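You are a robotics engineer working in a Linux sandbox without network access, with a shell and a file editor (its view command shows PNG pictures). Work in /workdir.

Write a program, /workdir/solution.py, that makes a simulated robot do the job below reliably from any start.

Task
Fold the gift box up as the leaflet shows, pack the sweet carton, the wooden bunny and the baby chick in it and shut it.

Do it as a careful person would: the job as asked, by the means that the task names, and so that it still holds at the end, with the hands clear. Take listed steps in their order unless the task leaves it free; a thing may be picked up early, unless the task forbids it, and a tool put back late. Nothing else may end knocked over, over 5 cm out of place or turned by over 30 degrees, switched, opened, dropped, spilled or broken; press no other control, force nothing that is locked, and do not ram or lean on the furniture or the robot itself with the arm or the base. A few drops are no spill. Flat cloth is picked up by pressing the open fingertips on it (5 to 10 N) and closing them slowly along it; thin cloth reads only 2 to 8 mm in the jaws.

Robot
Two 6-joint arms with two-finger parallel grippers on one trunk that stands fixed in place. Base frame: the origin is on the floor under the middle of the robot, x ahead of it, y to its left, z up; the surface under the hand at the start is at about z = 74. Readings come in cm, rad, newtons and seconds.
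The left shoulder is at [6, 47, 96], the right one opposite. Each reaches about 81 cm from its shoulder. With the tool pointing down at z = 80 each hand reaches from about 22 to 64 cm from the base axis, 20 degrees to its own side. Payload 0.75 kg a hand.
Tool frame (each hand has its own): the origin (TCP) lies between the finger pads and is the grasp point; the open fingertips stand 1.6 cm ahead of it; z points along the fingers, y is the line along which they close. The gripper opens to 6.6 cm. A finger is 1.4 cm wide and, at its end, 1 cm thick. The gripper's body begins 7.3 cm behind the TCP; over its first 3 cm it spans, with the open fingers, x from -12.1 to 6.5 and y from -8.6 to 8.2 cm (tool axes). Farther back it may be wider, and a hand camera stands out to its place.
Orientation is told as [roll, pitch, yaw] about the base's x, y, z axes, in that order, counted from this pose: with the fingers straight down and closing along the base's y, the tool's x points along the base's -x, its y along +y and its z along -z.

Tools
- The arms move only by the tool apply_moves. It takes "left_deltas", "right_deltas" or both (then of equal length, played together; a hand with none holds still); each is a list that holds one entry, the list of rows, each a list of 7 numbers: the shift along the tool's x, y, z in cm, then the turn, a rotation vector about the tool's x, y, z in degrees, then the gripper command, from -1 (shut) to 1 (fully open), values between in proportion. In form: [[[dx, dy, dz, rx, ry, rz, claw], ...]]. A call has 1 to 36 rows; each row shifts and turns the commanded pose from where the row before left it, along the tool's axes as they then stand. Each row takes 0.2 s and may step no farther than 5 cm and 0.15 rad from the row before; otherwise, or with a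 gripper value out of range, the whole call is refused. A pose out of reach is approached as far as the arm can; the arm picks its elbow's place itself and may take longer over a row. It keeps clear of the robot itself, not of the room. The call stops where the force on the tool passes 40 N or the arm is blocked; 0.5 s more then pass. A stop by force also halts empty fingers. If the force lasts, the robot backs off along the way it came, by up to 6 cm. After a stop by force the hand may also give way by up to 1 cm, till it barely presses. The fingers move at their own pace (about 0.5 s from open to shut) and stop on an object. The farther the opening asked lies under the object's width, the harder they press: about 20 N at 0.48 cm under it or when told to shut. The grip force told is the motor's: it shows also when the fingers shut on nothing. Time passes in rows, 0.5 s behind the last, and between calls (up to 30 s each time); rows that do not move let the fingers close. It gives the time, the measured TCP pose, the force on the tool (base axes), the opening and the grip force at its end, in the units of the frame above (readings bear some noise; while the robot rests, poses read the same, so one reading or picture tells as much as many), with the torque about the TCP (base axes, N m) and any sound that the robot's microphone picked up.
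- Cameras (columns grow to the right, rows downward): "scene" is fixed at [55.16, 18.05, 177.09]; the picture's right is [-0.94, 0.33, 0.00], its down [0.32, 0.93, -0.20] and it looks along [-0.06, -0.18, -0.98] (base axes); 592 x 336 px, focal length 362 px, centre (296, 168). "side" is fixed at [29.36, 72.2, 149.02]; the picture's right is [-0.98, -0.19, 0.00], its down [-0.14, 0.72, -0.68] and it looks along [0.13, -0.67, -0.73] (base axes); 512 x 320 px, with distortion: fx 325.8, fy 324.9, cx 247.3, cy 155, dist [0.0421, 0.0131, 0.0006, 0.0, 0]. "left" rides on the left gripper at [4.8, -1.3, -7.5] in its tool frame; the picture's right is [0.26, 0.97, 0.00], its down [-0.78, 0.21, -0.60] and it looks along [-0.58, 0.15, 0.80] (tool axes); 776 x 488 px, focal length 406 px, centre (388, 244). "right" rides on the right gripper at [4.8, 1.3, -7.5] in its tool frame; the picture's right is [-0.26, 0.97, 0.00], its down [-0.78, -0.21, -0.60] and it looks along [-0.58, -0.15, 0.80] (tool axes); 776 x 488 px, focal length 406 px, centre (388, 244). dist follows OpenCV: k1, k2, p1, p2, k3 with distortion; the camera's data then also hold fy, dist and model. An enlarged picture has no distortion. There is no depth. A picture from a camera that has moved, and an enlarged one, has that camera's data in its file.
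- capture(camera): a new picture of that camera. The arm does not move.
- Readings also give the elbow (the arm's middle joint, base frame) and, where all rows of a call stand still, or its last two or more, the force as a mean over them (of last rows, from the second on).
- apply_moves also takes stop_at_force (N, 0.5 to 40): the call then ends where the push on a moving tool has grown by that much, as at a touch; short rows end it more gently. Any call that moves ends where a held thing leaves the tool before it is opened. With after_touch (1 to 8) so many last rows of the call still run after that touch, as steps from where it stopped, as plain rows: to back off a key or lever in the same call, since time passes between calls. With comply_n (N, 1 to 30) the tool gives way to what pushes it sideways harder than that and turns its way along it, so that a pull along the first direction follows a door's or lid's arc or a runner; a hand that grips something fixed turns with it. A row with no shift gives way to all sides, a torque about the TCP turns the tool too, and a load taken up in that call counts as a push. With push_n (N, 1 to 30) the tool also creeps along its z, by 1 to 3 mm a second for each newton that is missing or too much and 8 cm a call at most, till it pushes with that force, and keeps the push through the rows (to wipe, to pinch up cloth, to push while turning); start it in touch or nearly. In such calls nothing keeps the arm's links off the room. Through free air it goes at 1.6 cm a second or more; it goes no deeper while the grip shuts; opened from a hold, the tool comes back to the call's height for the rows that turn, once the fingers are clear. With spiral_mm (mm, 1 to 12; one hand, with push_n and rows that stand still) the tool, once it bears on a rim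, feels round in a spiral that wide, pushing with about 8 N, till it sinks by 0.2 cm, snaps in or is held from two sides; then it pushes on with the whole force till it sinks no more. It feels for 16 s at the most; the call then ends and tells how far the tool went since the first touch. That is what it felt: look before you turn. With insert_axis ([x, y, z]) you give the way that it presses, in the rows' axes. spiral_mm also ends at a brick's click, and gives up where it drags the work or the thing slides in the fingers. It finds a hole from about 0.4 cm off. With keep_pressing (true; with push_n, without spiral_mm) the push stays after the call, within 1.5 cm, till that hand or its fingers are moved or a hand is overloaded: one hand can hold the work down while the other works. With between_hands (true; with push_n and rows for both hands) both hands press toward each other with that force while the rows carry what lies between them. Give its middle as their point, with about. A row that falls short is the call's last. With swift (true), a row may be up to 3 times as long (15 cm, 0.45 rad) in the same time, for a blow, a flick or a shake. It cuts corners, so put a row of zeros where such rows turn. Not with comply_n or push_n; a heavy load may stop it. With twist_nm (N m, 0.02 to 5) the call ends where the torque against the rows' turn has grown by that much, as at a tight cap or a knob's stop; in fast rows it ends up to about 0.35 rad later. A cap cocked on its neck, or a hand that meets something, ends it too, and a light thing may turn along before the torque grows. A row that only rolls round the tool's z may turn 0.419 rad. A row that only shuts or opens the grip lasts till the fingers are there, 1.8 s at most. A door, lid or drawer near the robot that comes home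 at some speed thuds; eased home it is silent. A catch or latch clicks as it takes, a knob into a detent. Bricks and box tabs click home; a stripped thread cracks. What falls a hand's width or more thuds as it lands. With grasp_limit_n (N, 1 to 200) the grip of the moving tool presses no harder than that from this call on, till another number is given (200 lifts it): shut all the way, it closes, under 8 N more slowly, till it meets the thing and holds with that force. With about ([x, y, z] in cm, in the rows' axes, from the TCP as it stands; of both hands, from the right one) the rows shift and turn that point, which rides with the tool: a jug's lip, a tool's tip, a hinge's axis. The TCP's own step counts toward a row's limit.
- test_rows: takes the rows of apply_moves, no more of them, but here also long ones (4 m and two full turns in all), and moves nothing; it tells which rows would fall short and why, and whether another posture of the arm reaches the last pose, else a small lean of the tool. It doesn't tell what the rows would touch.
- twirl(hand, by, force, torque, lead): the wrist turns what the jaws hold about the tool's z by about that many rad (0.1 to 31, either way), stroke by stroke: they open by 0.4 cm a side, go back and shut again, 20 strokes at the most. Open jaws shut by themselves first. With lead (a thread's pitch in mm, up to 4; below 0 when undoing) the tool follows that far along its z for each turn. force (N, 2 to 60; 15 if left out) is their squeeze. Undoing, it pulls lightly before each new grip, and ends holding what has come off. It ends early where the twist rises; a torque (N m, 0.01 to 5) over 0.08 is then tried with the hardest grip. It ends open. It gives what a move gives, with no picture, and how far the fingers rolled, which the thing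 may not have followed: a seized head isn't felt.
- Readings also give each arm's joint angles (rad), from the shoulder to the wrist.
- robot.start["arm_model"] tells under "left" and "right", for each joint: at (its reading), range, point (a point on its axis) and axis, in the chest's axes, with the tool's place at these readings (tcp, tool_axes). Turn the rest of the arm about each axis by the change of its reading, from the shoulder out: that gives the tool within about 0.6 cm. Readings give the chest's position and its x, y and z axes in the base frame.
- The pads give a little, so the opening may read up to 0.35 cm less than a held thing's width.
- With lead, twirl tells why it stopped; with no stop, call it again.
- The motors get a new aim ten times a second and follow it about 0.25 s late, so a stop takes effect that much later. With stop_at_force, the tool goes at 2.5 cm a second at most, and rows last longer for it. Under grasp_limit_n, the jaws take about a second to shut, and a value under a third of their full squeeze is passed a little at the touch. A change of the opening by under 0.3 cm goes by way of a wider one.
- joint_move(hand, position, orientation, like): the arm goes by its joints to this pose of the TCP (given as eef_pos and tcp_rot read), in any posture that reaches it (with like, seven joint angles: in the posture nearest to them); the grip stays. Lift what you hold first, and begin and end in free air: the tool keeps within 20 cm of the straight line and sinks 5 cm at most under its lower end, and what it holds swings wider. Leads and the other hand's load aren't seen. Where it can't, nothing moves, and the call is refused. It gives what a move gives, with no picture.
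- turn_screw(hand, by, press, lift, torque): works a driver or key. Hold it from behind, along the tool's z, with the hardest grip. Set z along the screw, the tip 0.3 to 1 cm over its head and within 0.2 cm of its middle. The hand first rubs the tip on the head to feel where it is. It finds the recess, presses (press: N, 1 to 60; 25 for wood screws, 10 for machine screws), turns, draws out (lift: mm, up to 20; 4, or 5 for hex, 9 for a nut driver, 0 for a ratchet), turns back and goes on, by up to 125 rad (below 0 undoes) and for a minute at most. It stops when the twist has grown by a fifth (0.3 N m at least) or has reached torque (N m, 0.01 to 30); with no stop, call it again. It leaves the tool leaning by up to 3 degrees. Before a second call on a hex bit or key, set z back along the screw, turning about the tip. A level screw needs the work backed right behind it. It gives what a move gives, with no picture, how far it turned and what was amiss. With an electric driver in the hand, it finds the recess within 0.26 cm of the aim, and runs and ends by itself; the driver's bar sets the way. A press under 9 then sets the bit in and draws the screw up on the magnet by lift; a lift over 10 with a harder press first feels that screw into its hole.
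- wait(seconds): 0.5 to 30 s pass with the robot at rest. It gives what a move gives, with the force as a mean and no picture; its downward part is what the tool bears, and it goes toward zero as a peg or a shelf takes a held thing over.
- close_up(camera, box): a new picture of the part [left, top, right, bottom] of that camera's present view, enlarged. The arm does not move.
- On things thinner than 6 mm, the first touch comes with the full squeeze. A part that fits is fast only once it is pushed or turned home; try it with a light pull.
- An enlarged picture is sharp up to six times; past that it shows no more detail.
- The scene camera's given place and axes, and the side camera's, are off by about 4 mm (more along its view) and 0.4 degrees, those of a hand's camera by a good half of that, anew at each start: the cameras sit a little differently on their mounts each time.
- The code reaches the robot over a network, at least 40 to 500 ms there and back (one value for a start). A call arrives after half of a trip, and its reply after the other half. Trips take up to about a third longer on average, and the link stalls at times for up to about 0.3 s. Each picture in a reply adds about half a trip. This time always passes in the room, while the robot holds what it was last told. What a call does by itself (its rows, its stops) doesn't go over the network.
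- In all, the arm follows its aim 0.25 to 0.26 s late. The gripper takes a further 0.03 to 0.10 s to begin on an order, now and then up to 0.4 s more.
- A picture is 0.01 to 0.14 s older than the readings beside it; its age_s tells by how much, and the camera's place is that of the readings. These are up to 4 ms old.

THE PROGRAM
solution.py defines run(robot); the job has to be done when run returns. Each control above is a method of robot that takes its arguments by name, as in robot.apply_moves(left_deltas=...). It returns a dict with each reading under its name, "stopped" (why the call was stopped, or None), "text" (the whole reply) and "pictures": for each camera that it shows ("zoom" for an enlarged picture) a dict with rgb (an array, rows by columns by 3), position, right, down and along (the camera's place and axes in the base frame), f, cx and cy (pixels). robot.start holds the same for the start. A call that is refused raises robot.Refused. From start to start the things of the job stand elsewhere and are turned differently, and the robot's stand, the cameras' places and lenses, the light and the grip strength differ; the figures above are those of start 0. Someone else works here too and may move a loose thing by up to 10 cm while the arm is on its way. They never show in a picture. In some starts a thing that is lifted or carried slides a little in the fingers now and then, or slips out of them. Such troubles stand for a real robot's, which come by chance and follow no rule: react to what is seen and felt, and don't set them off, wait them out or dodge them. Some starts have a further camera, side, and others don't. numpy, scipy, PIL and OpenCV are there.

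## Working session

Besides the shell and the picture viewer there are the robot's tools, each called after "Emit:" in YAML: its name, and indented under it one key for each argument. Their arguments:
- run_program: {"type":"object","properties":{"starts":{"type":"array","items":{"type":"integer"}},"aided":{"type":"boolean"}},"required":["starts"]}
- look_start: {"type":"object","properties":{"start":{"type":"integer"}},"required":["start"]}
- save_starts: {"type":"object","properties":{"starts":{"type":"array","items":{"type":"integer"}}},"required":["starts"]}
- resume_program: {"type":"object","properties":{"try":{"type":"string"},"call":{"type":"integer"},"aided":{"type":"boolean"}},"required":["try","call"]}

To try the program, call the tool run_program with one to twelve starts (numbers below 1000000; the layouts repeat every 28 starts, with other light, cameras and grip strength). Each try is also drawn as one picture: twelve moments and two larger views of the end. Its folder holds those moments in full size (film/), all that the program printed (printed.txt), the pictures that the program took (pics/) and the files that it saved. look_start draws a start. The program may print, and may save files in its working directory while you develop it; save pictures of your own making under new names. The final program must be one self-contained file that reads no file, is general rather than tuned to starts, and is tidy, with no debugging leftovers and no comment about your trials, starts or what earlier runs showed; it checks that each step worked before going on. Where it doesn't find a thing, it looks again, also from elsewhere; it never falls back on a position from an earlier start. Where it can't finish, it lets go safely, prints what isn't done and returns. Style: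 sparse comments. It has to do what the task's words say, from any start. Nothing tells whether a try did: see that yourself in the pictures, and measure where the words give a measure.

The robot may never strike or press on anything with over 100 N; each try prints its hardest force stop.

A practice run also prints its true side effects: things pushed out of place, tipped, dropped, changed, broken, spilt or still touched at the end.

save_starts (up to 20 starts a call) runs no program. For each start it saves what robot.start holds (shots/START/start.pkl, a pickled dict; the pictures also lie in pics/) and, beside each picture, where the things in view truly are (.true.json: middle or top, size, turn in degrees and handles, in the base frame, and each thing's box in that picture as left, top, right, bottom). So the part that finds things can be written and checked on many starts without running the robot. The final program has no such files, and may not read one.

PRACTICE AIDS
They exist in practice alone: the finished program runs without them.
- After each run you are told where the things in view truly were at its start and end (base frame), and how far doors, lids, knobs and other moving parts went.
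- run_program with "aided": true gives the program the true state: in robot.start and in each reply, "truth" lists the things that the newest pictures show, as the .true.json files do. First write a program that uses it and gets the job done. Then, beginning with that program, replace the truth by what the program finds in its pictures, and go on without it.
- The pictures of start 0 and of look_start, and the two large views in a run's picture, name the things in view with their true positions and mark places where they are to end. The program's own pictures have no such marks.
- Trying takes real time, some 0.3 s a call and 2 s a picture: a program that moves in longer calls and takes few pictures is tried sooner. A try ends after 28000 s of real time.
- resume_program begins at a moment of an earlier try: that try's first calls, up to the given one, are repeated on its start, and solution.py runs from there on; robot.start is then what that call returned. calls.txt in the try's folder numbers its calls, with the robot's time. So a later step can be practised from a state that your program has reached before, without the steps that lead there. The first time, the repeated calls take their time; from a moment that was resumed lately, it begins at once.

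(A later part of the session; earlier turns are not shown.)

```bash
cd /workdir && cat m_task.py
```

```text
from m_plan import *

# ---------------------------------------------------------------- folding
PRELOAD = 4.5


def rim_stance(p, inward, edge, tilt, lean, camera):
    """The pose with the lowest corner of the shut fingers' back at p, facing an edge of the card.

    The tool tilts along the edge and leans away from the card; its camera looks along the edge (1) or against it (-1)."""
    R = tool_axes(-Z, cross(camera * edge, -Z))
    R = turn(cross(inward, Z), lean) @ turn(cross(Z, edge), tilt) @ turn(cross(edge, inward), 12) @ R
    return p - R[:, 1] * np.sign(R[:, 1] @ inward) - 0.7 * R[:, 0] * np.sign(R[:, 0] @ edge), R


class Folder(Planner):
    def st(self, tag, h=None):
        o = []
        if h:
            a = self.arms[h]
            o = ['%.1f %.1f %.2f' % tuple(self.box.local(a.pose[0]) + [0, 0, .1]), 'e %.1f %.1f %.1f' % tuple(a.pose[0] - a.goal[0]), 'f %.0f %.0f %.0f' % tuple(a.force)]
        if tag: log('\n%d' % self.robot.n, tag, *o, end=' ')
        log(short(self), (self.reply.get('stopped') or '')[:90], self.heard(), end='')

    def heard(self):
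        return ' '.join(l for l in self.reply.get('text', '').split('\n') if 'click' in l or 'sound' in l or 'heard' in l)[:120]

    def look(self, **guess):
        self.picture('scene'); self.picture('side')
        self.box = true_box(self)
        for y in (-10, 10): self.zoom('scene', self.box.point([[0, y, 3]]))
        self.box = true_box(self)

    def shot(self, *cams):
        for c in cams or ('side',):
            self.zoom(c, self.box.point([[x, y, z] for x in (-10, 12) for y in (-15, 15) for z in (0, 12)]))

    def pressing(self, g, seeds, spread, grip=-1, limit=6.5):
        """Ways to press the blank on the table: a place and a stance."""
        def plan(x, y, *stance):
            R = self.stance(g, *stance)
            return way(self.at(g, x, min(y, limit), CARD) + Z * bear(R, Z, gap_of(grip)), R, grip), ("floor", f"{g} outer", f"{g} top", f"{g} inner")
        return Options(plan, seeds, spread)

    def on_flap(self, g):
        return self.pressing(g, [(0, 18.5, 0, 17, -90), (0, 18.5, 0, 35, 90)], (0, 0.5, 0, 8, 0), 1, 19.5)

    def on_front(self, g, angle):
        """Ways to pinch the standing front wall."""
        def plan(y, out, camera):
            R = turn(self.box.vector(Y), angle - 90) @ self.stance(g, 0, out, camera)
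            return way(self.box.folded({"front": angle}).point([-WIDE - 3.6, SIDE[g] * min(y, 5.5), 0], "front"), R, grip_of(3)), ("front",)
        return Options(plan, [(2.8, 35, -90), (4, 30, 90)], (1, 7, 0), pinch=True)

    def prepare(self, h, work, hold=None, force=0):
        """Chooses how to work, and sets the other hand on the box to suit."""
        hold = None if OTHER[h] in self.holding else hold
        option, grasp, room = self.choose(h, work, hold)
        if room < -0.8:
            raise Failed(f"the {h} hand finds no room to work")
        if hold:
            g, (p, R, grip, *_) = OTHER[h], hold.plan(*grasp)[0]
            back = -4 * R[:, 2] if hold.pinch else 1.2 * Z
            self.travel(g, p + back, R, grip)
            self.move(g, way(p, speed=5), *[way(grip=-1)] * (4 * hold.pinch), way(push=-force / 2 * Z), way(push=-force * Z))
            self.holding[g] = [way(), *[way(grip=grip)] * (3 * hold.pinch), way(p + back, speed=6)]
            self.st('hold', g)
        return option

    def unhold(self, h):
        if h in self.holding:
            self.move(h, *self.holding.pop(h))

    def catch_edge(self, h, p, R, inward):
        """Sets the shut fingertips on the table and slides them to p, against an edge. Gives how high the table was felt."""
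        arm = self.arms[h]
        self.travel(h, p - 1.3 * inward + Z, R, -1)
        self.settle(h)
        self.move(h, way(p - 1.3 * inward, speed=3), way(push=-5 * Z))
        self.st('down', h)
        error = (arm.pose[0] - p) * Z
        self.move(h, way(p + error, push=PRELOAD * inward - 5 * Z, speed=2), *[way(push=PRELOAD * inward - f * Z) for f in (4, 3, 2)])
        self.st('met', h)
        error = error + np.interp((arm.pose[0] - p) @ inward, (-1.3, -0.4, 0, 0.6), (-0.9, 0, 0, 0.6)) * inward
        self.move(h, way(p + error, push=PRELOAD * inward - 1.5 * Z))
        self.st('caught', h)
        return error

    def on_floor(self, g):
        return self.pressing(g, [(0, 1, -25, 25, 30), (0, 4, -25, 45, 80)], (1.5, 2, 8, 8, 20))

    def lift_back(self, h):
        """Raises back wall, lid and tuck flap as one, by the flap's side edge."""
        inward, ahead = self.along(h, 0, -1, 0), self.box.vector(X)

        def pose(a, tilt):
            c, s = polar(a)
            ce, se = polar(a + min(a / 4, 3))
            R = turn(self.box.vector([ce, 0, se]), -SIDE[h] * np.interp(a, (0, 3, 20, 36), (-1, 12, 15, 35))) @ self.stance(h, -tilt, 0, -12)
            return self.at(h, WIDE + 17.7 * c, 7.84, 17.7 * s) - R[:, 1] * np.sign(R[:, 1] @ inward) + 0.7 * R[:, 0] * np.sign(R[:, 0] @ ahead), R

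        def plan(tilt):
            raised = [self.box.folded({"back": a, "lid": 9 * (a > 0)}) for a in (0, 18, 38, 85)]
            return [(way(*pose(a, tilt), -1), box, ("tuck", "lid")) for a, box in zip((0, 20, 44), raised)] + [(None, raised[3], ())]
        option = self.prepare(h, Options(plan, [(14,)], (4,)), self.on_floor(OTHER[h]), 18)
        error = self.catch_edge(h, *pose(0, *option), inward)

        def arc(angles):
            return [way(pose(a, *option)[0] + error, pose(a, *option)[1], push=PRELOAD * inward, speed=12) for a in angles]
        self.move(h, *arc((0.6, 1.6, 3, 6, 10, 15, 20, 25, 30, 35, 40, 44))); self.st('44', h)
        self.call('wait', seconds=6); self.st('held', h)
        self.move(h, *arc((36, 28)), way(), way(pose(28, *option)[0] - 3 * inward)); self.st('off', h)

    def bend_back(self, h, angle):
        """Hooks the shut fingers behind the tuck flap and bends the back wall over."""
        now = self.box["back"]
        start = max(now - 14, 5)

        def pose(a, y, *option):
            c, s = polar(a)
            stance = (np.interp(a, (start, angle), ends) for ends in zip(option[:3], option[3:]))
            return self.at(h, WIDE + 17.8 * c + 0.9 * s, y, 17.8 * s - 0.9 * c), self.stance(h, *stance)

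        def plan(*option):
            return [(way(*pose(start, 10.5, *option), -1), self.box, ())] + \
                   [(way(*pose(a + 6, 5, *option), -1), self.box.folded({"back": a, "lid": 9}), ("tuck", "lid")) for a in np.linspace(now + 10, angle, 5)]
        if now < 40:
            option = self.prepare(h, Options(plan, [(0, 48, 90, 0, 48, 90)], (8, 2, 15, 8, 6, 20)), self.on_floor(OTHER[h]), 18)
        else:
            option = self.prepare(h, Options(plan, [(0, 40, 60, 0, 20, 30), (0, 40, 0, 0, 25, 0)], (8, 4, 25, 8, 8, 25)), self.on_flap(OTHER[h]), 14)
        self.travel(h, *pose(start, 10.5, *option), -1)
        deep = 7.84 - min(2.84, 17.8 * np.radians(now - start) * 0.8)
        self.move(h, way(*pose(start, deep, *option), speed=8), *[way(*pose(a, 5, *option), speed=12) for a in np.linspace(start, angle + 6, 14)[1:]]); self.st('over', h)
        self.call('wait', seconds=8 if angle > 100 else 5); self.st('held', h); self.shot()
        rest = max(0.6 * angle - 14, start)
        self.move(h, *[way(*pose(a, 5, *option), speed=12) for a in np.linspace(angle, rest, 8)], way(*pose(rest, 11, *option))); self.st('off', h)

    def carry(self, h, x, y, yaw):
        """Moves the box by its standing tuck flap."""
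        start, end = self.box.state[:3], np.array([x, y, yaw])
        boxes = [Box(np.r_[start + (end - start) * t, self.box.state[3:]]) for t in np.linspace(0, 1, 7)]

        def pose(box, out, aside, back=0.0):
            c, s = polar(out)
            R = tool_axes(box.vector([-c, -SIDE[h] * s, 0], "tuck"), box.vector([0, 0, -SIDE[h]], "tuck"))
            return box.point([TUCK_AT + 1.0, SIDE[h] * aside, 0], "tuck") - back * R[:, 2], R
        option = self.prepare(h, Options(lambda *o: [(way(*pose(box, *o), 0), box, ("tuck", "lid")) for box in boxes[::3]], [(30, 4), (55, 5)], (12, 0.5)))
        self.travel(h, *pose(self.box, *option, 7), 1)
        self.move(h, way(*pose(self.box, *option), speed=8), way(grip=-1), way(), way(), way()); self.st('pinched', h)
        path = [pose(box, *option) for box in boxes]
        self.move(h, *[way(p + 3 * Z, R, speed=6) for p, R in path], way(), way()); self.st('carried', h)
        self.move(h, way(*path[-1], speed=4), way(), way(grip=1), way(), way(), way(*pose(boxes[-1], *option, 7), speed=8)); self.st('off', h)
        self.box = boxes[-1]

    def lift_front(self, h, test=False):
        forward, edge = self.box.vector(X), self.along(h, 0, 1, 0)

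        def pose(a, aside, tilt, lean, camera):
            c, s = polar(a)
            r = np.interp(a, (20, 45), (5.98, 4.8))
            p = self.at(h, -WIDE - r * c - 0.1 * s, aside, r * s)
            return rim_stance(p, forward, edge, tilt, np.interp(a, (0, 10, 50), (-1, lean, lean + 3)), camera)

        def plan(*option):
            return [(way(*pose(a, *option), -1), self.box.folded({"front": a}), ("front",)) for a in (0, 12, 50, 95)]
        work = Options(plan, [(3.5, 11, 11, 1), (3.5, 11, 11, -1)], (0.4, 3, 0, 0))
        hold = self.pressing(OTHER[h], [(2, 3, -22, 30, 182)], (0.7, 0.5, 7, 7, 20))
        option = self.prepare(h, work, hold, 18)
        error = self.catch_edge(h, *pose(0, *option), forward)

        def arc(angles, speed):
            return [way(pose(a, *option)[0] + error, pose(a, *option)[1], push=np.interp(a, (40, 70), (PRELOAD, 0)) * forward, speed=speed) for a in angles]
        self.move(h, *arc((2, 5, 10, 17, 25, 33, 42), 8)); self.st('42', h)
        if test:
            R = pose(0, *option)[1]
            self.move(h, way(self.at(h, -13.3, 3.5, 3)), way(self.at(h, -13.3, 3.5, 6)), way(self.at(h, -9.8, 3.5, 6), R), way(self.at(h, -10.3, 3.5, 0.3), push=-3 * Z)); self.call('wait', seconds=10); self.move(h, way(self.at(h, -11, 3.5, 3)))
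            return
        self.move(h, *arc(np.linspace(50, 100, 7), 6)); self.st('over', h)
        self.call('wait', seconds=5); self.st('held', h); self.shot()
        self.move(h, way(self.at(h, -9, option[0], 5.2), speed=8), way(self.at(h, -9.5, option[0], 7))); self.st('off', h)

    def bend_front(self, h, angle):
        start = self.box["front"] - 22

        def pose(a, aside, *stance):
            R, box = self.stance(h, *stance), self.box.folded({"front": a})
            n = -box.vector(Z, "front")
            return box.point([-WIDE - 4.8, SIDE[h] * aside, 0], "front") + n * (0.1 + bear(R, n)), R

        def plan(*option):
            return [(way(*pose(start, *option), -1), self.box, ())] + [(way(*pose(a, *option), -1), self.box.folded({"front": a}), ("front",)) for a in np.linspace(start + 22, angle, 4)]
        option = self.prepare(h, Options(plan, [(2.2, -22, 12, 90)], (0.5, 6, 8, 20)), self.on_flap(OTHER[h]), 14)
        self.travel(h, *pose(start, *option), -1)
        self.move(h, *[way(*pose(a, *option), speed=6) for a in np.linspace(start, angle, 16)[1:]]); self.st('over', h)
        self.call('wait', seconds=8); self.st('held', h); self.shot()
        self.move(h, *[way(*pose(a, *option), speed=8) for a in np.linspace(angle, 65, 7)[1:]]); self.st('off', h)

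    def fold_ear(self, h, wall, angle):
        name, d = f"{h} {wall} ear", 1 if wall == "back" else -1
        start = self.box[name] - 22

        def pose(a, *option):
            R = self.stance(h, *(np.interp(a, (55, 145), ends) for ends in zip(option[:3], option[3:])))
            box = self.box.folded({name: a})
            n = -box.vector(Z, name)
            return box.point([d * 8.3, SIDE[h] * (EAR_AT + 3.9), 0], name) + n * (0.1 + bear(R, n)), R

        def plan(*option):
            return [(way(*pose(start, *option), -1), self.box, ())] + [(way(*pose(a, *option), -1), self.box.folded({name: a}), (name,)) for a in np.linspace(start + 22, angle, 7)]
        seeds = [(3, 45, 82, -24, 59, 70)] if d > 0 else [(-15, 8, 135, -7, 9, 185), (-18, 38, 40, -12, 62, 76)]
        option = self.prepare(h, Options(plan, seeds, (10, 10, 30) * 2), self.on_front(OTHER[h], self.box["front"]), 5)
        self.travel(h, *pose(start, *option), -1)
        self.move(h, *[way(*pose(a, *option), speed=6) for a in np.linspace(start, angle, 16)[1:]]); self.st('over', h)
        self.call('wait', seconds=8); self.st('held', h); self.shot()
        self.move(h, *[way(*pose(a, *option), speed=8) for a in np.linspace(angle, 65, 7)[1:]]); self.st('off', h)

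    def square_back(self, h):
        """Pulls the back wall upright by its ear."""
        name = f"{h} back ear"
        boxes = [self.box.folded({"back": a, name: 90}) for a in (self.box["back"], 90)]

        def pose(box, tilt, camera, back=0):
            R = self.stance(h, 90 - box["back"] - tilt, 0, camera)
            return box.point([8.4, SIDE[h] * (EAR_AT + 3.6), 0], name) - back * R[:, 2], R
        work = Options(lambda *o: [(way(*pose(box, *o), grip_of(2)), box, (name, f"{h} front ear")) for box in boxes], [(45, 0), (38, 180)], (6, 0))
        option = self.prepare(h, work, self.on_front(OTHER[h], 91), 8)
        self.travel(h, *pose(boxes[0], *option, 5), grip_of(3))
        self.move(h, way(*pose(boxes[0], *option), speed=6), *[way(grip=-1)] * 4); self.st('pinched', h)
        self.move(h, way(*pose(boxes[1], *option), push=-4 * Z, speed=2), *[way(push=-4 * Z)] * 15); self.picture('scene'); self.st('square', h)
        self.move(h, way(), *[way(grip=grip_of(3))] * 3, way(*pose(boxes[1], *option, 5), speed=8)); self.st('off', h)

    def rolled(self, h, outer, over):
        top = min(0.7 * over, 90)
        return self.box.folded({f"{h} outer": outer, f"{h} top": top, f"{h} inner": over - top})

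    def lift_side(self, h):
        """Bends a side flap's free end up by its edge."""
        inward, edge = self.along(h, 0, -1, 0), -self.box.vector(X)

        def pose(a, x, tilt):
            c, s = polar(a)
            return rim_stance(self.at(h, x, 15.4 + 5.98 * c, 5.98 * s), inward, edge, np.interp(a, (2, 20), (7, tilt)), np.interp(a, (0, 9, 33), (-1, 12, 25)), -1)

        def plan(*option):
            return [(way(*pose(a, *option), -1), self.rolled(h, 0, a), (f"{h} inner",)) for a in (0, 20, 33, 62)]
        option = self.prepare(h, Options(plan, [(0, 0)], (0.4, 5)), self.on_front(OTHER[h], 91), 8)
        error = self.catch_edge(h, *pose(0, *option), inward)
        arc = [way(pose(a, *option)[0] + error, pose(a, *option)[1], push=-PRELOAD * self.along(h, 0, *polar(a)), speed=8) for a in (2, 5, 9, 19, 33, 48, 62)]
        self.move(h, *arc); self.picture('scene'); self.st('62', h)
        self.call("wait", seconds=4)
        self.move(h, way(*pose(45, *option), speed=8), way(pose(30, *option)[0] - 3 * inward)); self.st('off', h)

    def roll_side(self, h):
        """Raises a side wall from below, then rolls it over the ears and pinches it home between the fingers."""
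        inward = self.along(h, 0, -1, 0)
        outer, over = self.box[f"{h} outer"], self.box[f"{h} top"] + self.box[f"{h} inner"]
        wall = tuple(f"{h} {part}" for part in ("outer", "top", "inner", "front ear", "back ear"))
        # the outer wall's and the rolled-over part's angles, the tool's lean and its opening
        course = [(80, 76, 20, 5), (86, 94, 20, 4.6), (90, 120, 8, 4.1), (90, 150, 3, 2.7), (90, 172, 0, 1.4)]
        if outer > 25:
            course = [(outer, over - 25, 38, 5.4), (outer, over + 8, 38, 4.8), (88, over + 8, 16, 4.8)] + [c for c in course if c[1] > over + 15]
        else:
            course = [(6, max(over + 10, 40), 28, 0), (24, max(over + 10, 52), 26, 0), (44, 62, 22, 1.4), (66, 66, 20, 3.4)] + course

        def pose(outer, over, lean, gap, x, tilt, late):
            box = self.rolled(h, outer, over)
            R = turn(cross(inward, Z), lean) @ self.stance(h, -np.interp(outer, (0, 90), (tilt, late)), 0, 0)
            n, out = -box.vector(Z, f"{h} inner"), -R[:, 1] * np.sign(R[:, 1] @ inward)
            under = 2.4 * np.tan(np.radians(np.clip(90 - lean - outer - over, 0, 35)))
            p = box.point([x, SIDE[h] * (INNER_AT + 3.4), 0], f"{h} inner") + n * (0.1 + under + bear(R, n, -1)) + (0.5 + gap / 2) * out
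            return p + Z * max(0, TABLE + 0.3 + bear(R, Z, gap) - p[2]), R, grip_of(gap)

        def first(*option):
            if outer > 25:
                return pose(*course[0], *option)
            p, R, grip = pose(outer, over, 22, 0, *option)
            return p - 2.8 * inward, R, grip

        def plan(*option):
            return [(way(*first(*option)), self.box, wall)] + [(way(*pose(*c, *option)), self.rolled(h, *c[:2]), wall) for c in course]
        option = self.prepare(h, Options(plan, [(0, 0, 32)], (0.4, 5, 4)), self.on_front(OTHER[h], 91), 8)
        self.travel(h, *first(*option))
        if outer <= 25:
            self.move(h, way(*pose(outer, over, 22, 0, *option), speed=4), *[way(*pose(*c, *option), speed=5) for c in course[:2]]); self.picture('scene'); self.st('24', h)
            course = course[2:]
        self.move(h, *[way(*pose(*c, *option), speed=5) for c in course]); self.st('rolled', h); self.picture(h); self.st('')
        self.move(h, way(grip=-1), way(), way(), way(), grasp_limit_n=18); self.st('pinch', h); log(self.arms[h].gap, end=''); self.picture(h); self.st('')
        p = self.arms[h].pose[0]
        for f in (12, 20, 27):
            self.move(h, *[way(p, push=-f * Z)] * 4); self.st('push', h); self.picture(h); self.st(''); log(self.arms[h].gap, end='')
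        self.move(h, way(self.arms[h].pose[0]), grasp_limit_n=200)
        self.move(h, way(grip=grip_of(2.5)), way(), way(self.at(h, option[0], 8.8, 8), speed=8)); self.picture(h); self.st('off', h)
```

```bash
cd /workdir && cat m_core.py m_box.py m_room.py
```

```text
import math
from functools import cache, lru_cache

import cv2
import numpy as np
from scipy.ndimage import map_coordinates
from scipy.optimize import least_squares
from scipy.spatial.transform import Rotation

TABLE = 74.0
HANDS = ("left", "right")
TIP = 1.6  # fingertips ahead of the TCP
X, Y, Z = np.eye(3)
DOWN = np.diag([-1.0, 1.0, -1.0])
JOINTS = [0, 1, 3, 4, 5, 6]
LAG = np.array([4.4, 11.4, 8.7, 5.0, 3.3, 6.5]) / 1000  # joint friction, as the angle by which a joint trails
GIVE = np.array([12.0, 3.5, 5.0, 40.0, 9.0, 40.0]) / 1000  # rad for each N m
SAG = np.array([0.0, 1.8, 2.8, 0.0, 0.8, 0.0]) / 1000


class Failed(Exception):
    pass


def unit(v):
    v = np.asarray(v, float)
    return v / np.linalg.norm(v, axis=-1, keepdims=True)


def rot(v):
    return cv2.Rodrigues(np.asarray(v, float))[0]


def turn(axis, degrees):
    return rot(np.asarray(axis, float) * np.radians(degrees))


def rotvec(R):
    return Rotation.from_matrix(R).as_rotvec()


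def from_rpy(rpy):
    return Rotation.from_euler("xyz", rpy).as_matrix() @ DOWN


def cross(a, b):
    return np.array([a[1] * b[2] - a[2] * b[1], a[2] * b[0] - a[0] * b[2], a[0] * b[1] - a[1] * b[0]])


def tool_axes(along, closing):
    z = along / math.hypot(*along)
    x = cross(closing, z)
    x = x / math.hypot(*x)
    return np.array([x, cross(z, x), z]).T


class Arm:
    """Kinematics of one arm. True poses are those of the fingertips, with the joints' offsets added."""

    def __init__(self, name, start):
        m = start["arm_model"][name]
        chest = np.array([0.0, 0.0, round(start["chest position"][2], 1)])
        self.name = name
        self.at = np.array(m["at"])[JOINTS]
        self.points = np.array(m["point"])[JOINTS] + chest
        self.axes = unit(np.array(m["axis"])[JOINTS])
        self.limits = np.array(m["range"])[JOINTS]
        self.R = Rotation.from_matrix(np.array(m["tool_axes"]).T).as_matrix()
        self.tip = np.array(m["tcp"]) + chest + TIP * self.R[:, 2]
        self.offset = np.zeros(6)
        self.measure()
        self.lag, self.sag = LAG.copy(), SAG.copy()
        self.doubt = np.tile(np.diag([0.002, 0.005]) ** 2, (6, 1, 1))
        self.grip = 1.0
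        self.read(start)
        self.reset()
        cam = start["pictures"][name]
        axes = self.raw[1].T @ np.column_stack([cam["right"], cam["down"], cam["along"]])
        self.told_mount = np.array([4.8, -1.3 if name == "left" else 1.3, -7.5 - TIP]), Rotation.from_matrix(axes).as_matrix()
        self.mount = self.told_mount

    def measure(self):
        tip, _, P, A = self.chain(np.zeros(6))
        self.shoulder, self.sense = P[1], np.sign(A[0, 2])
        self.upper, self.fore, self.hand = (np.linalg.norm(v) for v in (P[2] - P[1], P[4] - P[2], tip - P[4]))
        self.crook = math.atan2(*(P[2] - P[1])[::2])

    def read(self, r):
        n = self.name
        R = from_rpy(r[n + "_tcp_rot"])
        self.raw = (np.array(r[n + "_eef_pos"]) + TIP * R[:, 2], R)
        self.q = self.ik(*self.raw, np.array(r[n + "_joint angles"])[JOINTS])[0]
        self.gap = r[n + "_finger_gap"]
        self.force = np.array(r[n + "_force"])

    def reset(self):
        self.sent = self.raw
        self.lead = np.zeros(6)
        self.q_goal = self.q.copy()
        self.push = np.zeros(3)

    def learn(self, travel):
        """Corrects each joint's lag and sag by where a move through free air has left it."""
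        miss = np.clip(self.q - self.q_goal, -0.015, 0.015)
        for j in range(6) if abs(self.q[4]) > 0.35 else (0, 1, 2, 4):
            self.doubt[j, 1, 1] += (0.004 * min(travel, 1.0)) ** 2
            h = np.array([-self.lead[j] / self.lag[j], 1.0])
            gain = self.doubt[j] @ h / (h @ self.doubt[j] @ h + 0.002 ** 2)
            self.lag[j] = max(self.lag[j] + gain[0] * miss[j], 0.001)
            self.sag[j] += gain[1] * miss[j]
            self.doubt[j] -= np.outer(gain, h @ self.doubt[j])

    def give(self, q, force):
        p, _, P, A = self.chain(q)
        return GIVE * (np.cross(A, p - P) @ force) / 100

    def chain(self, q):
        R, t, P, A = np.eye(3), np.zeros(3), np.empty((6, 3)), np.empty((6, 3))
        for i in range(6):
            P[i], A[i] = R @ self.points[i] + t, R @ self.axes[i]
            R = R @ rot(self.axes[i] * (q[i] - self.at[i]))
            t = P[i] - R @ self.points[i]
        return R @ self.tip + t, R @ self.R, P, A

    def fk(self, q):
        return self.chain(q)[:2]

    def ik(self, p, R, q):
        q = np.array(q, float)
        for _ in range(25):
            p0, R0, P, A = self.chain(q)
            e = np.r_[p - p0, 20 * cv2.Rodrigues(R @ R0.T)[0].ravel()]
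            if np.abs(e).max() < 2e-3:
                break
            J = np.vstack([np.cross(A, p0 - P).T, 20 * A.T])
            d = J.T @ np.linalg.solve(J @ J.T + 0.05 * np.eye(6), e)
            q = np.clip(q + d * min(1.0, 0.4 / np.abs(d).max()), *self.limits.T)
        return q, np.abs(e).max()

    def posture(self, p, R):
        """Joint angles for this pose with the elbow up and the wrist bent down, how far it is out of reach, and the elbow."""
        x, y, z = p - self.hand * R[:, 2] - self.shoulder
        r, heading, a, b = math.hypot(x, y), math.atan2(y, x), self.upper, self.fore
        bend = math.acos(min(max((r * r + z * z - a * a - b * b) / (2 * a * b), -1), 1))
        rise = math.atan2(r, z) - math.atan2(b * math.sin(bend), a + b * math.cos(bend))
        ch, sh, c, s = math.cos(heading), math.sin(heading), math.cos(rise + bend), math.sin(rise + bend)
        W = np.array([[ch * c, sh * c, -s], [-sh, ch, 0], [ch * s, sh * s, c]]) @ R
        q = np.array([self.sense * heading, rise - self.crook, bend + self.crook, self.sense * math.atan2(W[1, 2], W[0, 2]),
                      math.acos(min(W[2, 2], 1)), self.sense * math.atan2(W[2, 1], -W[2, 0])])
        elbow = self.shoulder + a * np.array([ch * math.sin(rise), sh * math.sin(rise), math.cos(rise)])
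        return q, max(math.hypot(r, z) - a - b, 0), elbow

    @property
    def pose(self):
        return self.fk(self.q + self.offset)

    @property
    def goal(self):
        return self.fk(self.q_goal + self.offset)

    def camera(self, q=None):
        p, R = self.fk((self.q if q is None else q) + self.offset)
        return p + R @ self.mount[0], R @ self.mount[1]
from m_core import *

# ---------------------------------------------------------------- the box
# Box frame: origin under the middle of the floor, x toward the lid, y to the left; z = 0 is the card's mid-plane.
CARD = 0.2
LONG, WIDE, HIGH = 9.07, 5.35, 6.0
LID_AT, TUCK_AT, EAR_AT, WING_AT, TOP_AT, INNER_AT = 11.35, 21.83, 8.85, 8.27, 15.07, 15.57


def mirrored(half):
    return half + [(x, -y) for x, y in half[::-1]]


def box_panels():
    """name: (parent, point on the crease, its axis, outline in the flat blank)"""
    panels = {
        "floor": (None, (0, 0), Z, mirrored([(WIDE, LONG), (-WIDE, LONG)])),
        "front": ("floor", (-WIDE, 0), Y, mirrored([(-10.24, 0.2), (-10.55, 0.8), (-11.33, 1.1), (-11.33, EAR_AT), (-WIDE, EAR_AT)])),
        "back": ("floor", (WIDE, 0), -Y, mirrored([(LID_AT, EAR_AT), (WIDE, EAR_AT)])),
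        "lid": ("back", (LID_AT, 0), -Y, mirrored([(TUCK_AT, WING_AT), (LID_AT, WING_AT)])),
        "tuck": ("lid", (TUCK_AT, 0), -Y, mirrored([(27.26, 5.62), (27.1, 6.48), (26.62, 7.18), (25.92, 7.66), (25.06, 7.84), (TUCK_AT, 7.84)])),
    }
    ear = [(11.17, EAR_AT), (11.0, 11.32), (9.57, 13.78), (5.97, 13.78), (5.58, 13.42), (5.58, EAR_AT)]
    wing = [(21.34, WING_AT), (19.49, 13.44), (15.94, 13.44), (14.63, 12.55), (13.51, 11.65), (12.62, 10.76), (12.03, 9.87), (11.7, 9.0), (11.58, WING_AT)]
    sides = [
        ("front ear", "front", EAR_AT, [(-x, y) for x, y in ear]),
        ("back ear", "back", EAR_AT, ear),
        ("wing", "lid", WING_AT, wing),
        ("outer", "floor", LONG, [(5.44, LONG), (5.44, TOP_AT), (-5.44, TOP_AT), (-5.44, LONG)]),
        ("top", "outer", TOP_AT, [(5.1, TOP_AT), (5.1, INNER_AT), (-5.1, INNER_AT), (-5.1, TOP_AT)]),
        ("inner", "top", INNER_AT, [(5.1, INNER_AT), (4.85, 21.38), (3.9, 21.38), (3.7, 21.58), (1.95, 21.58), (1.75, 21.38), (-1.75, 21.38),
                                    (-1.95, 21.58), (-3.7, 21.58), (-3.9, 21.38), (-4.85, 21.38), (-5.1, INNER_AT)]),
    ]
    for side, s in zip(HANDS, (1, -1)):
        for name, parent, at, outline in sides:
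            parent = parent if parent in panels else f"{side} {parent}"
            panels[f"{side} {name}"] = (parent, (0, s * at), s * X, [(x, s * y) for x, y in outline])
    return panels


PANELS = box_panels()
NAMES = list(PANELS)
INDEX = {name: i for i, name in enumerate(NAMES)}
GRID = 20  # cells a cm in the map of the flat blank


def flat_map():
    labels = np.full((44 * GRID, 48 * GRID), -1, np.int32)
    for i, (_, _, _, outline) in enumerate(PANELS.values()):
        corners = ((np.array(outline) + [14, 24]) * GRID - 0.5)[:, ::-1]
        cv2.fillPoly(labels, [np.round(corners * 16).astype(np.int32)], i, shift=4)
    return labels


LABELS = flat_map()


def label_at(x, y):
    i = np.clip(((x + 14) * GRID).astype(int), 0, LABELS.shape[0] - 1)
    j = np.clip(((y + 24) * GRID).astype(int), 0, LABELS.shape[1] - 1)
    return LABELS[i, j]


def edge_samples(step=0.45):
    """Points along the panels' edges: panel, place, direction and outward normal, in the flat blank."""
    out = []
    for i, (_, _, _, outline) in enumerate(PANELS.values()):
        poly = np.c_[outline, np.zeros(len(outline))]
        sign = np.sign(np.cross(poly, np.roll(poly, -1, 0))[:, 2].sum())
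        for a, b in zip(poly, np.roll(poly, -1, 0)):
            length = np.linalg.norm(b - a)
            n = int((length - 0.4) / step)
            for s in 0.2 + (np.arange(n) + 0.5) / max(n, 1) * (length - 0.4):
                t = (b - a) / length
                out.append((i, a + s * t, t, sign * np.cross(t, Z)))
    return [np.array(column) for column in zip(*out)]


EDGE_PANEL, EDGE_AT, EDGE_ALONG, EDGE_OUT = edge_samples()


class Box:
    """state: x, y, yaw, then the fold of each crease; angles in degrees."""

    def __init__(self, state):
        self.state = np.array(state, float)
        n = len(NAMES)
        self.R, self.t = np.empty((n, 3, 3)), np.empty((n, 3))
        self.R[0], self.t[0] = turn(Z, state[2]), [state[0], state[1], TABLE + CARD / 2]
        for i in range(1, n):
            parent, at, axis, _ = PANELS[NAMES[i]]
            k, at = INDEX[parent], np.array([*at, 0.0])
            self.R[i] = self.R[k] @ turn(axis, state[2 + i])
            self.t[i] = self.t[k] + (self.R[k] - self.R[i]) @ at

    def __getitem__(self, name):
        return self.state[2 + INDEX[name]]

    def folded(self, folds):
        state = self.state.copy()
        for name, angle in folds.items():
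            state[2 + INDEX[name]] = angle
        return box_of(tuple(state))

    def point(self, p, panel="floor"):
        i = INDEX[panel]
        return np.asarray(p, float) @ self.R[i].T + self.t[i]

    def vector(self, v, panel="floor"):
        return np.asarray(v, float) @ self.R[INDEX[panel]].T

    def local(self, p, panel="floor"):
        i = INDEX[panel]
        return (np.asarray(p, float) - self.t[i]) @ self.R[i]

    def edges(self, k, lift):
        R = self.R[EDGE_PANEL[k]]
        return np.einsum("nij,nj->ni", R, EDGE_AT[k]) + R[:, :, 2] * lift[:, None] + self.t[EDGE_PANEL[k]]

    def cast(self, origin, rays, panels=None):
        """The first panel that each ray meets (-1 for none) and how far along the ray it lies."""
        label, depth = np.full(len(rays), -1), np.full(len(rays), np.inf)
        for i in range(len(NAMES)) if panels is None else panels:
            o, d = (origin - self.t[i]) @ self.R[i], rays @ self.R[i]
            s = np.clip(-o[2] / (d[:, 2] + 1e-12), -1e4, 1e4)
            hit = (label_at(o[0] + s * d[:, 0], o[1] + s * d[:, 1]) == i) & (s > 0) & (s < depth)
            label[hit], depth[hit] = i, s[hit]
        return label, depth


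@lru_cache(500)
def box_of(state):
    return Box(state)


def flat_box(x, y, yaw):
    return Box(np.r_[x, y, yaw, np.zeros(len(NAMES) - 1)])
from m_box import *

# ---------------------------------------------------------------- clearance
PLATFORM_EDGE, PLATFORM_TOP = 17.0, 83.0


def gap_of(grip):
    return 3.3 * (grip + 1)


def grip_of(gap):
    return gap / 3.3 - 1


@cache
def hand_blocks(grip):
    """The gripper's half y > 0 as blocks in the frame of its fingertips: middles and half sizes. The first four are a finger."""
    g = gap_of(grip) / 2
    spans = [(-w, w, g, g + t, near, far) for w, t, near, far in [(0.7, 1.0, 0, 2.5), (1.5, 1.6, 2.5, 4.5), (2.3, 2.5, 4.5, 7), (2.9, 2.5, 7, 9)]]
    spans += [(-3, 3, -8.6, 8.6, 8.9, 12), (3, 6.5, -3, 3, 8.5, 11.5), (-12.3, -3, -2.8, 2.8, 10.5, 16), (-3.2, 3.2, -3.5, 3.5, 12, 24)]
    spans = np.array(spans, np.float32).reshape(-1, 3, 2) * np.float32([[1], [1], [-1]])
    return spans.mean(2), np.abs(spans[:, :, 1] - spans[:, :, 0]) / 2


@cache
def hand_points(grip):
    points = []
    for middle, half in zip(*hand_blocks(grip)):
        grid = np.stack(np.meshgrid(*[np.linspace(-1, 1, 2 + int(h)) for h in half]), -1).reshape(-1, 3)
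        points.append(middle + grid[np.abs(grid).max(1) == 1] * half)
    points = np.concatenate(points)
    points = points[points[:, 1] >= 0]
    return np.r_[points, points * [1, -1, 1]]


def panel_points():
    x, y = (a.ravel() for a in np.meshgrid(np.arange(-10.5, 28, 1.5), np.arange(-21, 22, 1.5)))
    label = label_at(x, y)
    return np.r_[label[label >= 0], EDGE_PANEL[::2]], np.r_[np.c_[x, y, 0 * x][label >= 0], EDGE_AT[::2]]


SPOT_PANEL, SPOT_AT = panel_points()


def box_cloud(box, touched=()):
    """Points on the card, each with the first block of the hand that has to keep off it."""
    first = np.where(np.isin(SPOT_PANEL, [INDEX[name] for name in touched]), 3, 0)
    return np.c_[np.einsum("nij,nj->ni", box.R[SPOT_PANEL], SPOT_AT) + box.t[SPOT_PANEL], first].astype(np.float32)


def arm_cloud(arm, p, R, grip):
    elbow, wrist = arm.posture(p, R)[2], p - arm.hand * R[:, 2]
    ring = 3.2 * np.array([(np.cos(a), np.sin(a), 0) for a in np.arange(8) * np.pi / 4]) @ tool_axes(wrist - elbow, Z + 0.01 * X).T
    points = np.r_[hand_points(grip) @ R.T + p, (np.linspace(elbow, wrist, 12)[:, None] + ring).reshape(-1, 3)]
    return np.c_[points, np.zeros(len(points))].astype(np.float32)


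def clearance(arm, p, R, grip, cloud, elbow):
    """How near the hand and the forearm come to these points and the platform, and the hand behind its tips to the table."""
    middle, half = hand_blocks(grip)
    local = np.float32(R.T) @ cloud[:, :3].T - np.float32(R.T @ p)[:, None]
    x, y, z = local
    close = x * x + y * y + (z + 11) ** 2 < 280
    d = np.abs(np.array([x[close], np.abs(y[close]), z[close]]) - middle[:, :, None]) - half[:, :, None]
    d = np.sqrt((np.maximum(d, 0) ** 2).sum(1)) + np.minimum(d.max(1), 0)
    near = d[np.arange(len(d))[:, None] >= cloud[close, 3]].min(initial=5.0)
    low = p + (middle * [1, 0, 1]) @ R.T - (half + middle * Y) @ np.abs(R.T)
    near = min(near, low[1:, 2].min() - TABLE)
    if (np.maximum(low[:, 0] - PLATFORM_EDGE, low[:, 2] - PLATFORM_TOP) < 2).any():
        out = hand_points(grip) @ R.T + p - [PLATFORM_EDGE, 0, PLATFORM_TOP]
        near = min(near, np.maximum(out[:, 0], out[:, 2]).min())
    link = np.float32(R.T @ (elbow - p) + arm.hand * Z)
    z = z + np.float32(arm.hand)
    t = np.clip((x * link[0] + y * link[1] + z * link[2]) / (link @ link), 0, 1)
    return float(min(near, np.sqrt(((x - t * link[0]) ** 2 + (y - t * link[1]) ** 2 + (z - t * link[2]) ** 2).min(initial=1e4)) - 4.0))
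```

```bash
cd /workdir && cat m_motion.py m_plan.py dev.py
```

```text
from m_room import *

# ---------------------------------------------------------------- motion
OTHER = {"left": "right", "right": "left"}
SIDE = {"left": 1, "right": -1}


def way(p=None, R=None, grip=None, push=(0, 0, 0), speed=None):
    """A waypoint: the fingertips' place, the tool's axes, the grip, the force that the tool is to exert, and cm/s."""
    return p, R, grip, np.asarray(push, float), speed


def park_pose(h):
    return np.array([30, SIDE[h] * 48, 100.0]), turn(Z, -SIDE[h] * 20) @ DOWN


class Motion:
    def __init__(self, robot):
        self.robot = robot
        self.arms = {h: Arm(h, robot.start) for h in HANDS}
        self.reply = robot.start
        self.box = None
        self.holding = {}
        self.things = np.zeros((0, 4), np.float32)

    def call(self, name, **args):
        r = self.reply = getattr(self.robot, name)(**args)
        if "left_eef_pos" in r:
            for arm in self.arms.values():
                arm.read(r)
        return r

    def steps(self, arm, points, start=None):
        """Cuts waypoints into one step (true joint angles, grip, force) for each row."""
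        q, grip, push = start or (arm.q_goal + arm.offset, arm.grip, arm.push)
        a = (*arm.fk(q), grip, push, 15)
        out = []
        for w in points:
            b = [old if new is None else new for old, new in zip(a, way(*w))]
            v = rotvec(b[1] @ a[1].T)
            n = max(1, int(np.ceil(max(np.linalg.norm(b[0] - a[0]) / (0.2 * b[4]), np.linalg.norm(v) / 0.1) - 1e-3)))
            for t in np.arange(1, n + 1) / n:
                q, miss = arm.ik(a[0] + (b[0] - a[0]) * t, rot(v * t) @ a[1], q)
                if miss > 0.05:
                    raise Failed(f"the {arm.name} hand can't reach {np.round(b[0], 1)}")
                out.append((q, a[2] + (b[2] - a[2]) * t, a[3] + (b[3] - a[3]) * t))
            a = b
        return out

    def rows(self, arm, steps):
        rows, states = [], []
        q0, (p0, R0), lead, jaws = arm.q_goal, arm.sent, arm.lead, arm.grip
        for q, grip, push in steps:
            q = q - arm.offset
            lead = np.clip(lead + 5 * (q - q0), -arm.lag, arm.lag)
            p, R = arm.fk(q + lead - arm.sag + arm.give(q, push))
            shift, v = R0.T @ (p - TIP * R[:, 2] - p0) + TIP * Z, rotvec(R0.T @ R)
            shift, v = shift / max(1, np.linalg.norm(shift) / 4.95), v / max(1, np.linalg.norm(v) / 0.148)
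            R = R0 @ rot(v)
            p = p0 + R0 @ (shift - TIP * Z) + TIP * R[:, 2]
            if abs(grip - jaws) > 0.1 or abs(grip) > 0.999:
                jaws = float(np.clip(grip, -1, 1))
            rows.append([*map(float, shift), *map(float, np.degrees(v)), jaws])
            q0, p0, R0 = q, p, R
            states.append((q, lead, (p, R), jaws, push))
        return rows, states

    def play(self, plans, **args):
        """Gives why the move stopped, or None."""
        n = max(map(len, plans.values()))
        plans = {h: self.rows(self.arms[h], s + s[-1:] * (n - len(s))) for h, s in plans.items()}
        for i in range(0, n, 36):
            r = self.call("apply_moves", **{h + "_deltas": [rows[i:i + 36]] for h, (rows, _) in plans.items()}, **args)
            for h, (_, states) in plans.items():
                arm = self.arms[h]
                arm.q_goal, arm.lead, arm.sent, arm.grip, arm.push = states[min(i + 36, n) - 1]
            if r["stopped"]:
                for arm in self.arms.values():
                    arm.reset()
                return r["stopped"]
            if short := [h for h in plans if f"{h} hand out of reach" in r["text"]]:
                for h in short:
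                    self.arms[h].reset()
                raise Failed(f"the {short[0]} hand fell short")
        return None

    def move(self, h, *points, **args):
        return self.play({h: self.steps(self.arms[h], points)}, **args)

    def obstacles(self, h):
        other = self.arms[OTHER[h]]
        return np.concatenate([self.things, arm_cloud(other, *other.goal, other.grip)] + ([box_cloud(self.box)] if self.box else []))

    def swing(self, arm, q0, q1, grip):
        """Steps from one posture to another, by the joints."""
        t = np.linspace(0, 1, 30)
        poses = [arm.fk(q0 + (q1 - q0) * s) for s in t]
        cost = np.cumsum([0] + [max(np.linalg.norm(b[0] - a[0]) / 4.0, np.linalg.norm(rotvec(b[1] @ a[1].T)) / 0.12, np.abs(q1 - q0).max() / 29 / 0.2)
                                for a, b in zip(poses, poses[1:])]) + 1e-6 * t
        marks = np.r_[np.linspace(0, cost[-1], 2 + int(cost[-1]))[1:-1], np.maximum(cost[-1] - np.array([0.35, 0.08]), cost[-1] * 0.6), cost[-1]]
        return [(q0 + (q1 - q0) * s, grip, np.zeros(3)) for s in np.interp(np.sort(marks), cost, t)]

    def route(self, h, p, R, grip):
        """Steps through free air to that pose, by the first of some detours that keeps clear of everything."""
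        arm = self.arms[h]
        cloud = self.obstacles(h)
        q0, (q1, miss) = arm.q_goal + arm.offset, arm.ik(p, R, arm.posture(p, R)[0])
        if miss > 0.02:
            raise Failed(f"the {h} hand can't reach {np.round(p, 1)}")

        def room_at(q):
            tip, axes, P, _ = arm.chain(q)
            return min(clearance(arm, tip, axes, grip, cloud, P[2]), tip[2] - TABLE), tip

        ends = [(q0, *arm.fk(q0)), (q1, p, R)]
        room = [min(room_at(q)[0], 2.0) - 0.1 for q, _, _ in ends]
        out = SIDE[h] * Y
        detours = [(0, 0, 0), (0, 0, 6), (6, 0, 0), (5, 0, 8), (10, 0, 0), (0, 10, 6), (5, 0, 16), (6, 14, 12), (6, 22, 16)]
        best = (-np.inf, None)
        for back, aside, up in detours:
            vias = [arm.ik(e - back * A[:, 2] + aside * out + up * Z, A, q)[0] for q, e, A in ends] if back + aside + up else []
            path = [q0, *vias, q1]
            legs = [self.swing(arm, a, b, grip) for a, b in zip(path, path[1:])]
            steps = [s for leg in legs[:-1] for s in leg[:-3] + leg[-1:]] + legs[-1]
            margin = np.inf
            for q, _, _ in steps:
                near, tip = room_at(q)
                need = min(2.0, *(r + 0.25 * np.linalg.norm(tip - e[1]) for r, e in zip(room, ends)))
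                margin = min(margin, near - need)
            if margin > best[0]:
                best = (margin, steps)
            if margin > 0:
                break
        if best[0] < -1.2:
            raise Failed(f"the {h} hand has no free way to {np.round(p, 1)}")
        return best[1]

    def travel(self, h, p, R, grip=None):
        arm = self.arms[h]
        if grip is not None and grip < arm.grip:
            self.play({h: [(arm.q_goal + arm.offset, grip, np.zeros(3))]})
        q0 = arm.q_goal
        stopped = self.play({h: self.route(h, p, R, arm.grip if grip is None else grip)})
        if stopped:
            raise Failed(f"the {h} hand was stopped on its way")
        arm.learn(np.abs(arm.q_goal - q0).max())

    def settle(self, h, within=0.15):
        arm = self.arms[h]
        for _ in range(3):
            if np.linalg.norm(arm.pose[0] - arm.goal[0]) < within:
                break
            q, arm.q_goal = arm.q_goal + arm.offset, arm.q.copy()
            self.play({h: [(q, arm.grip, np.zeros(3))]})
            arm.learn(0.7)

    def park(self, h):
        self.travel(h, *park_pose(h))
from m_cal import *
from dev import *

# ---------------------------------------------------------------- choosing stances


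def polar(angle):
    return np.cos(np.radians(angle)), np.sin(np.radians(angle))


def bear(R, n, gap=0.0):
    """How far the fingertips reach from their middle in that direction."""
    return 0.7 * abs(R[:, 0] @ n) + (1.0 + gap / 2) * abs(R[:, 1] @ n)


class Options:
    """A family of ways to do something: plan(*numbers) for numbers around the seeds."""

    def __init__(self, plan, seeds, spread, pinch=False):
        self.plan, self.seeds, self.spread, self.pinch = plan, np.array(seeds, float), np.array(spread, float), pinch


def ease(arm, q, miss):
    """How far a posture is from the joints' limits, a stretched elbow and a straight wrist, on the scale of a clearance."""
    return min(8 * np.abs(q - arm.limits.T).min() - 1.2, 8 * (q[2] - 0.35), 10 * abs(q[4]) - 2) - 2 * miss


class Planner(Eyes):
    def at(self, h, x, y, z):
        """A place by the box, with y toward that hand's side and z from the table."""
        return self.box.point([x, SIDE[h] * y, z - CARD / 2])

    def along(self, h, x, y, z):
        return self.box.vector([x, SIDE[h] * y, z])

    def stance(self, h, ahead, out, camera):
        """Tool axes that lean toward the lid and to the hand's own side, its camera turned inward from the lid; degrees."""
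        z = -unit(self.along(h, np.tan(np.radians(ahead)), np.tan(np.radians(out)), 1))
        c, s = polar(camera)
        return tool_axes(z, cross(self.along(h, c, -s, 0), z))

    def rooms(self, h, stages, held, clouds):
        """The room that the hand has at each stage, and the other hand where it holds the box meanwhile.

        A stage is a waypoint, the box as it then stands and the panels that the fingers may touch."""
        def cloud(box, touched):
            key = (box.state.tobytes(), touched)
            if key not in clouds:
                clouds[key] = np.r_[self.things, box_cloud(box, touched)]
            return clouds[key]

        arm, other = self.arms[h], self.arms[OTHER[h]]
        rest = (*other.goal, other.grip)
        if held:
            rest, borne = held[0][:3], held[1]
            q, miss, bent = other.posture(*rest[:2])
            yield ease(other, q, miss)
        beside, before = arm_cloud(other, *rest), None
        for point, box, touched in stages:
            if point:
                q, miss, elbow = arm.posture(*point[:2])
                yield ease(arm, q, miss) if before is None or np.abs(q - before).max() < 2.5 else -2
                yield clearance(arm, *point[:3], np.r_[cloud(box, touched), beside], elbow)
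                before = q
            if held:
                yield clearance(other, *rest, cloud(box, borne), bent)

    def choose(self, h, work, hold=None, tries=250):
        """Numbers for the work and for the other hand's hold that keep well clear, and the room that they leave."""
        n, clouds, rng = len(work.spread), {}, np.random.default_rng(0)
        seeds = [np.r_[a, b] for a in work.seeds for b in (hold.seeds if hold else [[]])]
        spread = np.r_[work.spread, hold.spread if hold else []]

        def worth(option, floor=-np.inf):
            total = 0.0
            for room in self.rooms(h, work.plan(*option[:n]), hold and hold.plan(*option[n:]), clouds):
                total -= max(1.2 - room, 0) ** 2
                if total < floor:
                    break
            return total

        best = (-np.inf,)
        for score, k in sorted(((worth(seed), k) for k, seed in enumerate(seeds)), reverse=True)[:3]:
            step = np.zeros(len(spread))
            for i in range(tries):
                if score + 0.03 * step @ step > -0.15:
                    break
                trial = step + rng.normal(size=len(step)) * (rng.random(len(step)) < 3 / len(step)) * (0.8, 0.25)[i % 2]
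                cost = 0.03 * trial @ trial
                if (value := worth(seeds[k] + trial * spread, score + cost) - cost) > score:
                    step, score = trial, value
            if score > best[0]:
                best = (score, seeds[k] + step * spread)
            if best[0] > -1:
                break
        option = best[1]
        room = min(self.rooms(h, work.plan(*option[:n]), hold and hold.plan(*option[n:]), clouds))
        log('   chose', h, option.round(1), 'room %.1f score %.1f' % (room, best[0]))
        return option[:n], option[n:], room
import pickle, numpy as np, time
np.set_printoptions(precision=2,suppress=True,linewidth=200)
class Spy:
    def __init__(s,robot,n=0):
        s.r=robot;s.start=robot.start;s.Refused=robot.Refused;s.n=n;s.log=[];s.truth={}
        s.take(robot.start)
    def take(s,r):
        for t in r.get('truth') or []: s.truth[t['name']]=t
    def __getattr__(s,k):
        if k.startswith('__'): raise AttributeError(k)
        def f(**a):
            s.n+=1
            r=getattr(s.r,k)(**a); s.take(r)
            s.log.append((s.n,k,a,{x:y for x,y in r.items() if x not in('pictures',)}))
            return r
        return f
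def ckpt(M,name=''):
    rb=M.robot;M.robot=None;rp=M.reply;M.reply=None
    pickle.dump((M,rb.n),open(f'ck_{rb.n}.pkl','wb'));M.robot=rb;M.reply=rp
    print('CKPT',name,rb.n)
def restore(robot,path,cls=None):
    M,n=pickle.load(open('/workdir/runs/'+path,'rb'));M.robot=Spy(robot,n);M.reply=robot.start
    for a in M.arms.values():
        if not hasattr(a,'push'): a.push=np.zeros(3)
        if not hasattr(a,'doubt'): a.doubt=np.tile(np.diag([0.002, 0.005]) ** 2, (6, 1, 1))
    for a in M.arms.values(): a.measure()
    if not hasattr(M,'things') or M.things.shape[1]==3: M.things=np.zeros((0,4),np.float32)
    if not hasattr(M,'holding'): M.holding={}
    if cls: M.__class__=cls
    return M
import builtins
def log(*a,**k):
    with open('log.txt','a') as f: print(*a,file=f,**k)
def ang(M,*names):
    T=M.robot.truth
    key=lambda n:'gift box '+{'front':'front wall','back':'back wall','tuck':'tuck flap'}.get(n,n.replace('outer','outer wall').replace('inner','inner wall').replace('top','wall top').replace('wing','lid wing'))
    return ' '.join(f"{n}={T[key(n)]['now']:.0f}" if key(n) in T else f'{n}=?' for n in names)
def boxs(M):
    t=M.robot.truth.get('gift box');return t and f"box{t['centre']} {t['yaw']+90:.0f} t{t['tilt']}"
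def wrap(f):
    def run(robot):
        import traceback
        H={}
        try: f(robot,H)
        except Exception: print(traceback.format_exc()[-900:])
        finally:
            if 'M' in H: ckpt(H['M'],'end'); pickle.dump(H['M'].robot.log,open('calls.pkl','wb'))
    return run

def upright(R,h):
    """the one of the two half turns about z that is nearer to the arm's natural roll"""
    nat=np.array([-.64,.77 if h=='left' else -.77,0])
    return R if R[:,0]@nat-R[2,0]*0>0 else R@np.diag([-1,-1,1])
class Ex:
    def __init__(s,M): s.M=M
    def P(s,x,y,z): return s.M.box.point([x,y,z-.1])
    def A(s,al,x):
        from m_core import unit
        z=unit(s.M.box.vector(al));x=s.M.box.vector(x);x=unit(x-z*(z@x));return np.column_stack([x,np.cross(z,x),z])
    def st(s,tag,*n,h='lr'):
        M=s.M;o=[]
        for k,a in M.arms.items():
            if k[0] in h:o+=[k[0].upper(),M.box.local(a.pose[0])+[0,0,.1],a.force.round(0)]
        log(M.robot.n,tag,*o,ang(M,*n),boxs(M),(M.reply.get('stopped') or '')[:90])

def tkey(n): return 'gift box '+{'front':'front wall','back':'back wall','tuck':'tuck flap'}.get(n,n.replace('outer','outer wall').replace('inner','inner wall').replace('top','wall top').replace('wing','lid wing'))
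def true_box(M):
    from m_box import Box,NAMES
    T=M.robot.truth;b=T['gift box'];yaw=b['yaw']+90
    return Box([*b['centre'][:2],yaw]+[T[tkey(n)]['now'] if tkey(n) in T else M.box[n] for n in NAMES[1:]])
def short(M):
    """only what changed"""
    T=M.robot.truth;b=T.get('gift box',{});last=M.robot.__dict__.setdefault('last',{});out=[]
    from m_box import NAMES
    for n in NAMES[1:]:
        if tkey(n) in T:
            v=T[tkey(n)]['now']
            if abs(v-last.get(n,0))>1.5: last[n]=v;out.append(''.join(w[0] for w in n.split()).upper()+('' if ' ' in n else n[1])+f'{v:.0f}')
    if b:
        v=np.r_[b['centre'],b['yaw']+90,b['tilt']]
        if np.abs((v-last.get('box',0))/[.25,.25,.25,1.5,1.5]).max()>1: last['box']=v;out.append('box(%.1f %.1f %.1f %.0f t%.0f)'%tuple(v))
    return ' '.join(out)
```

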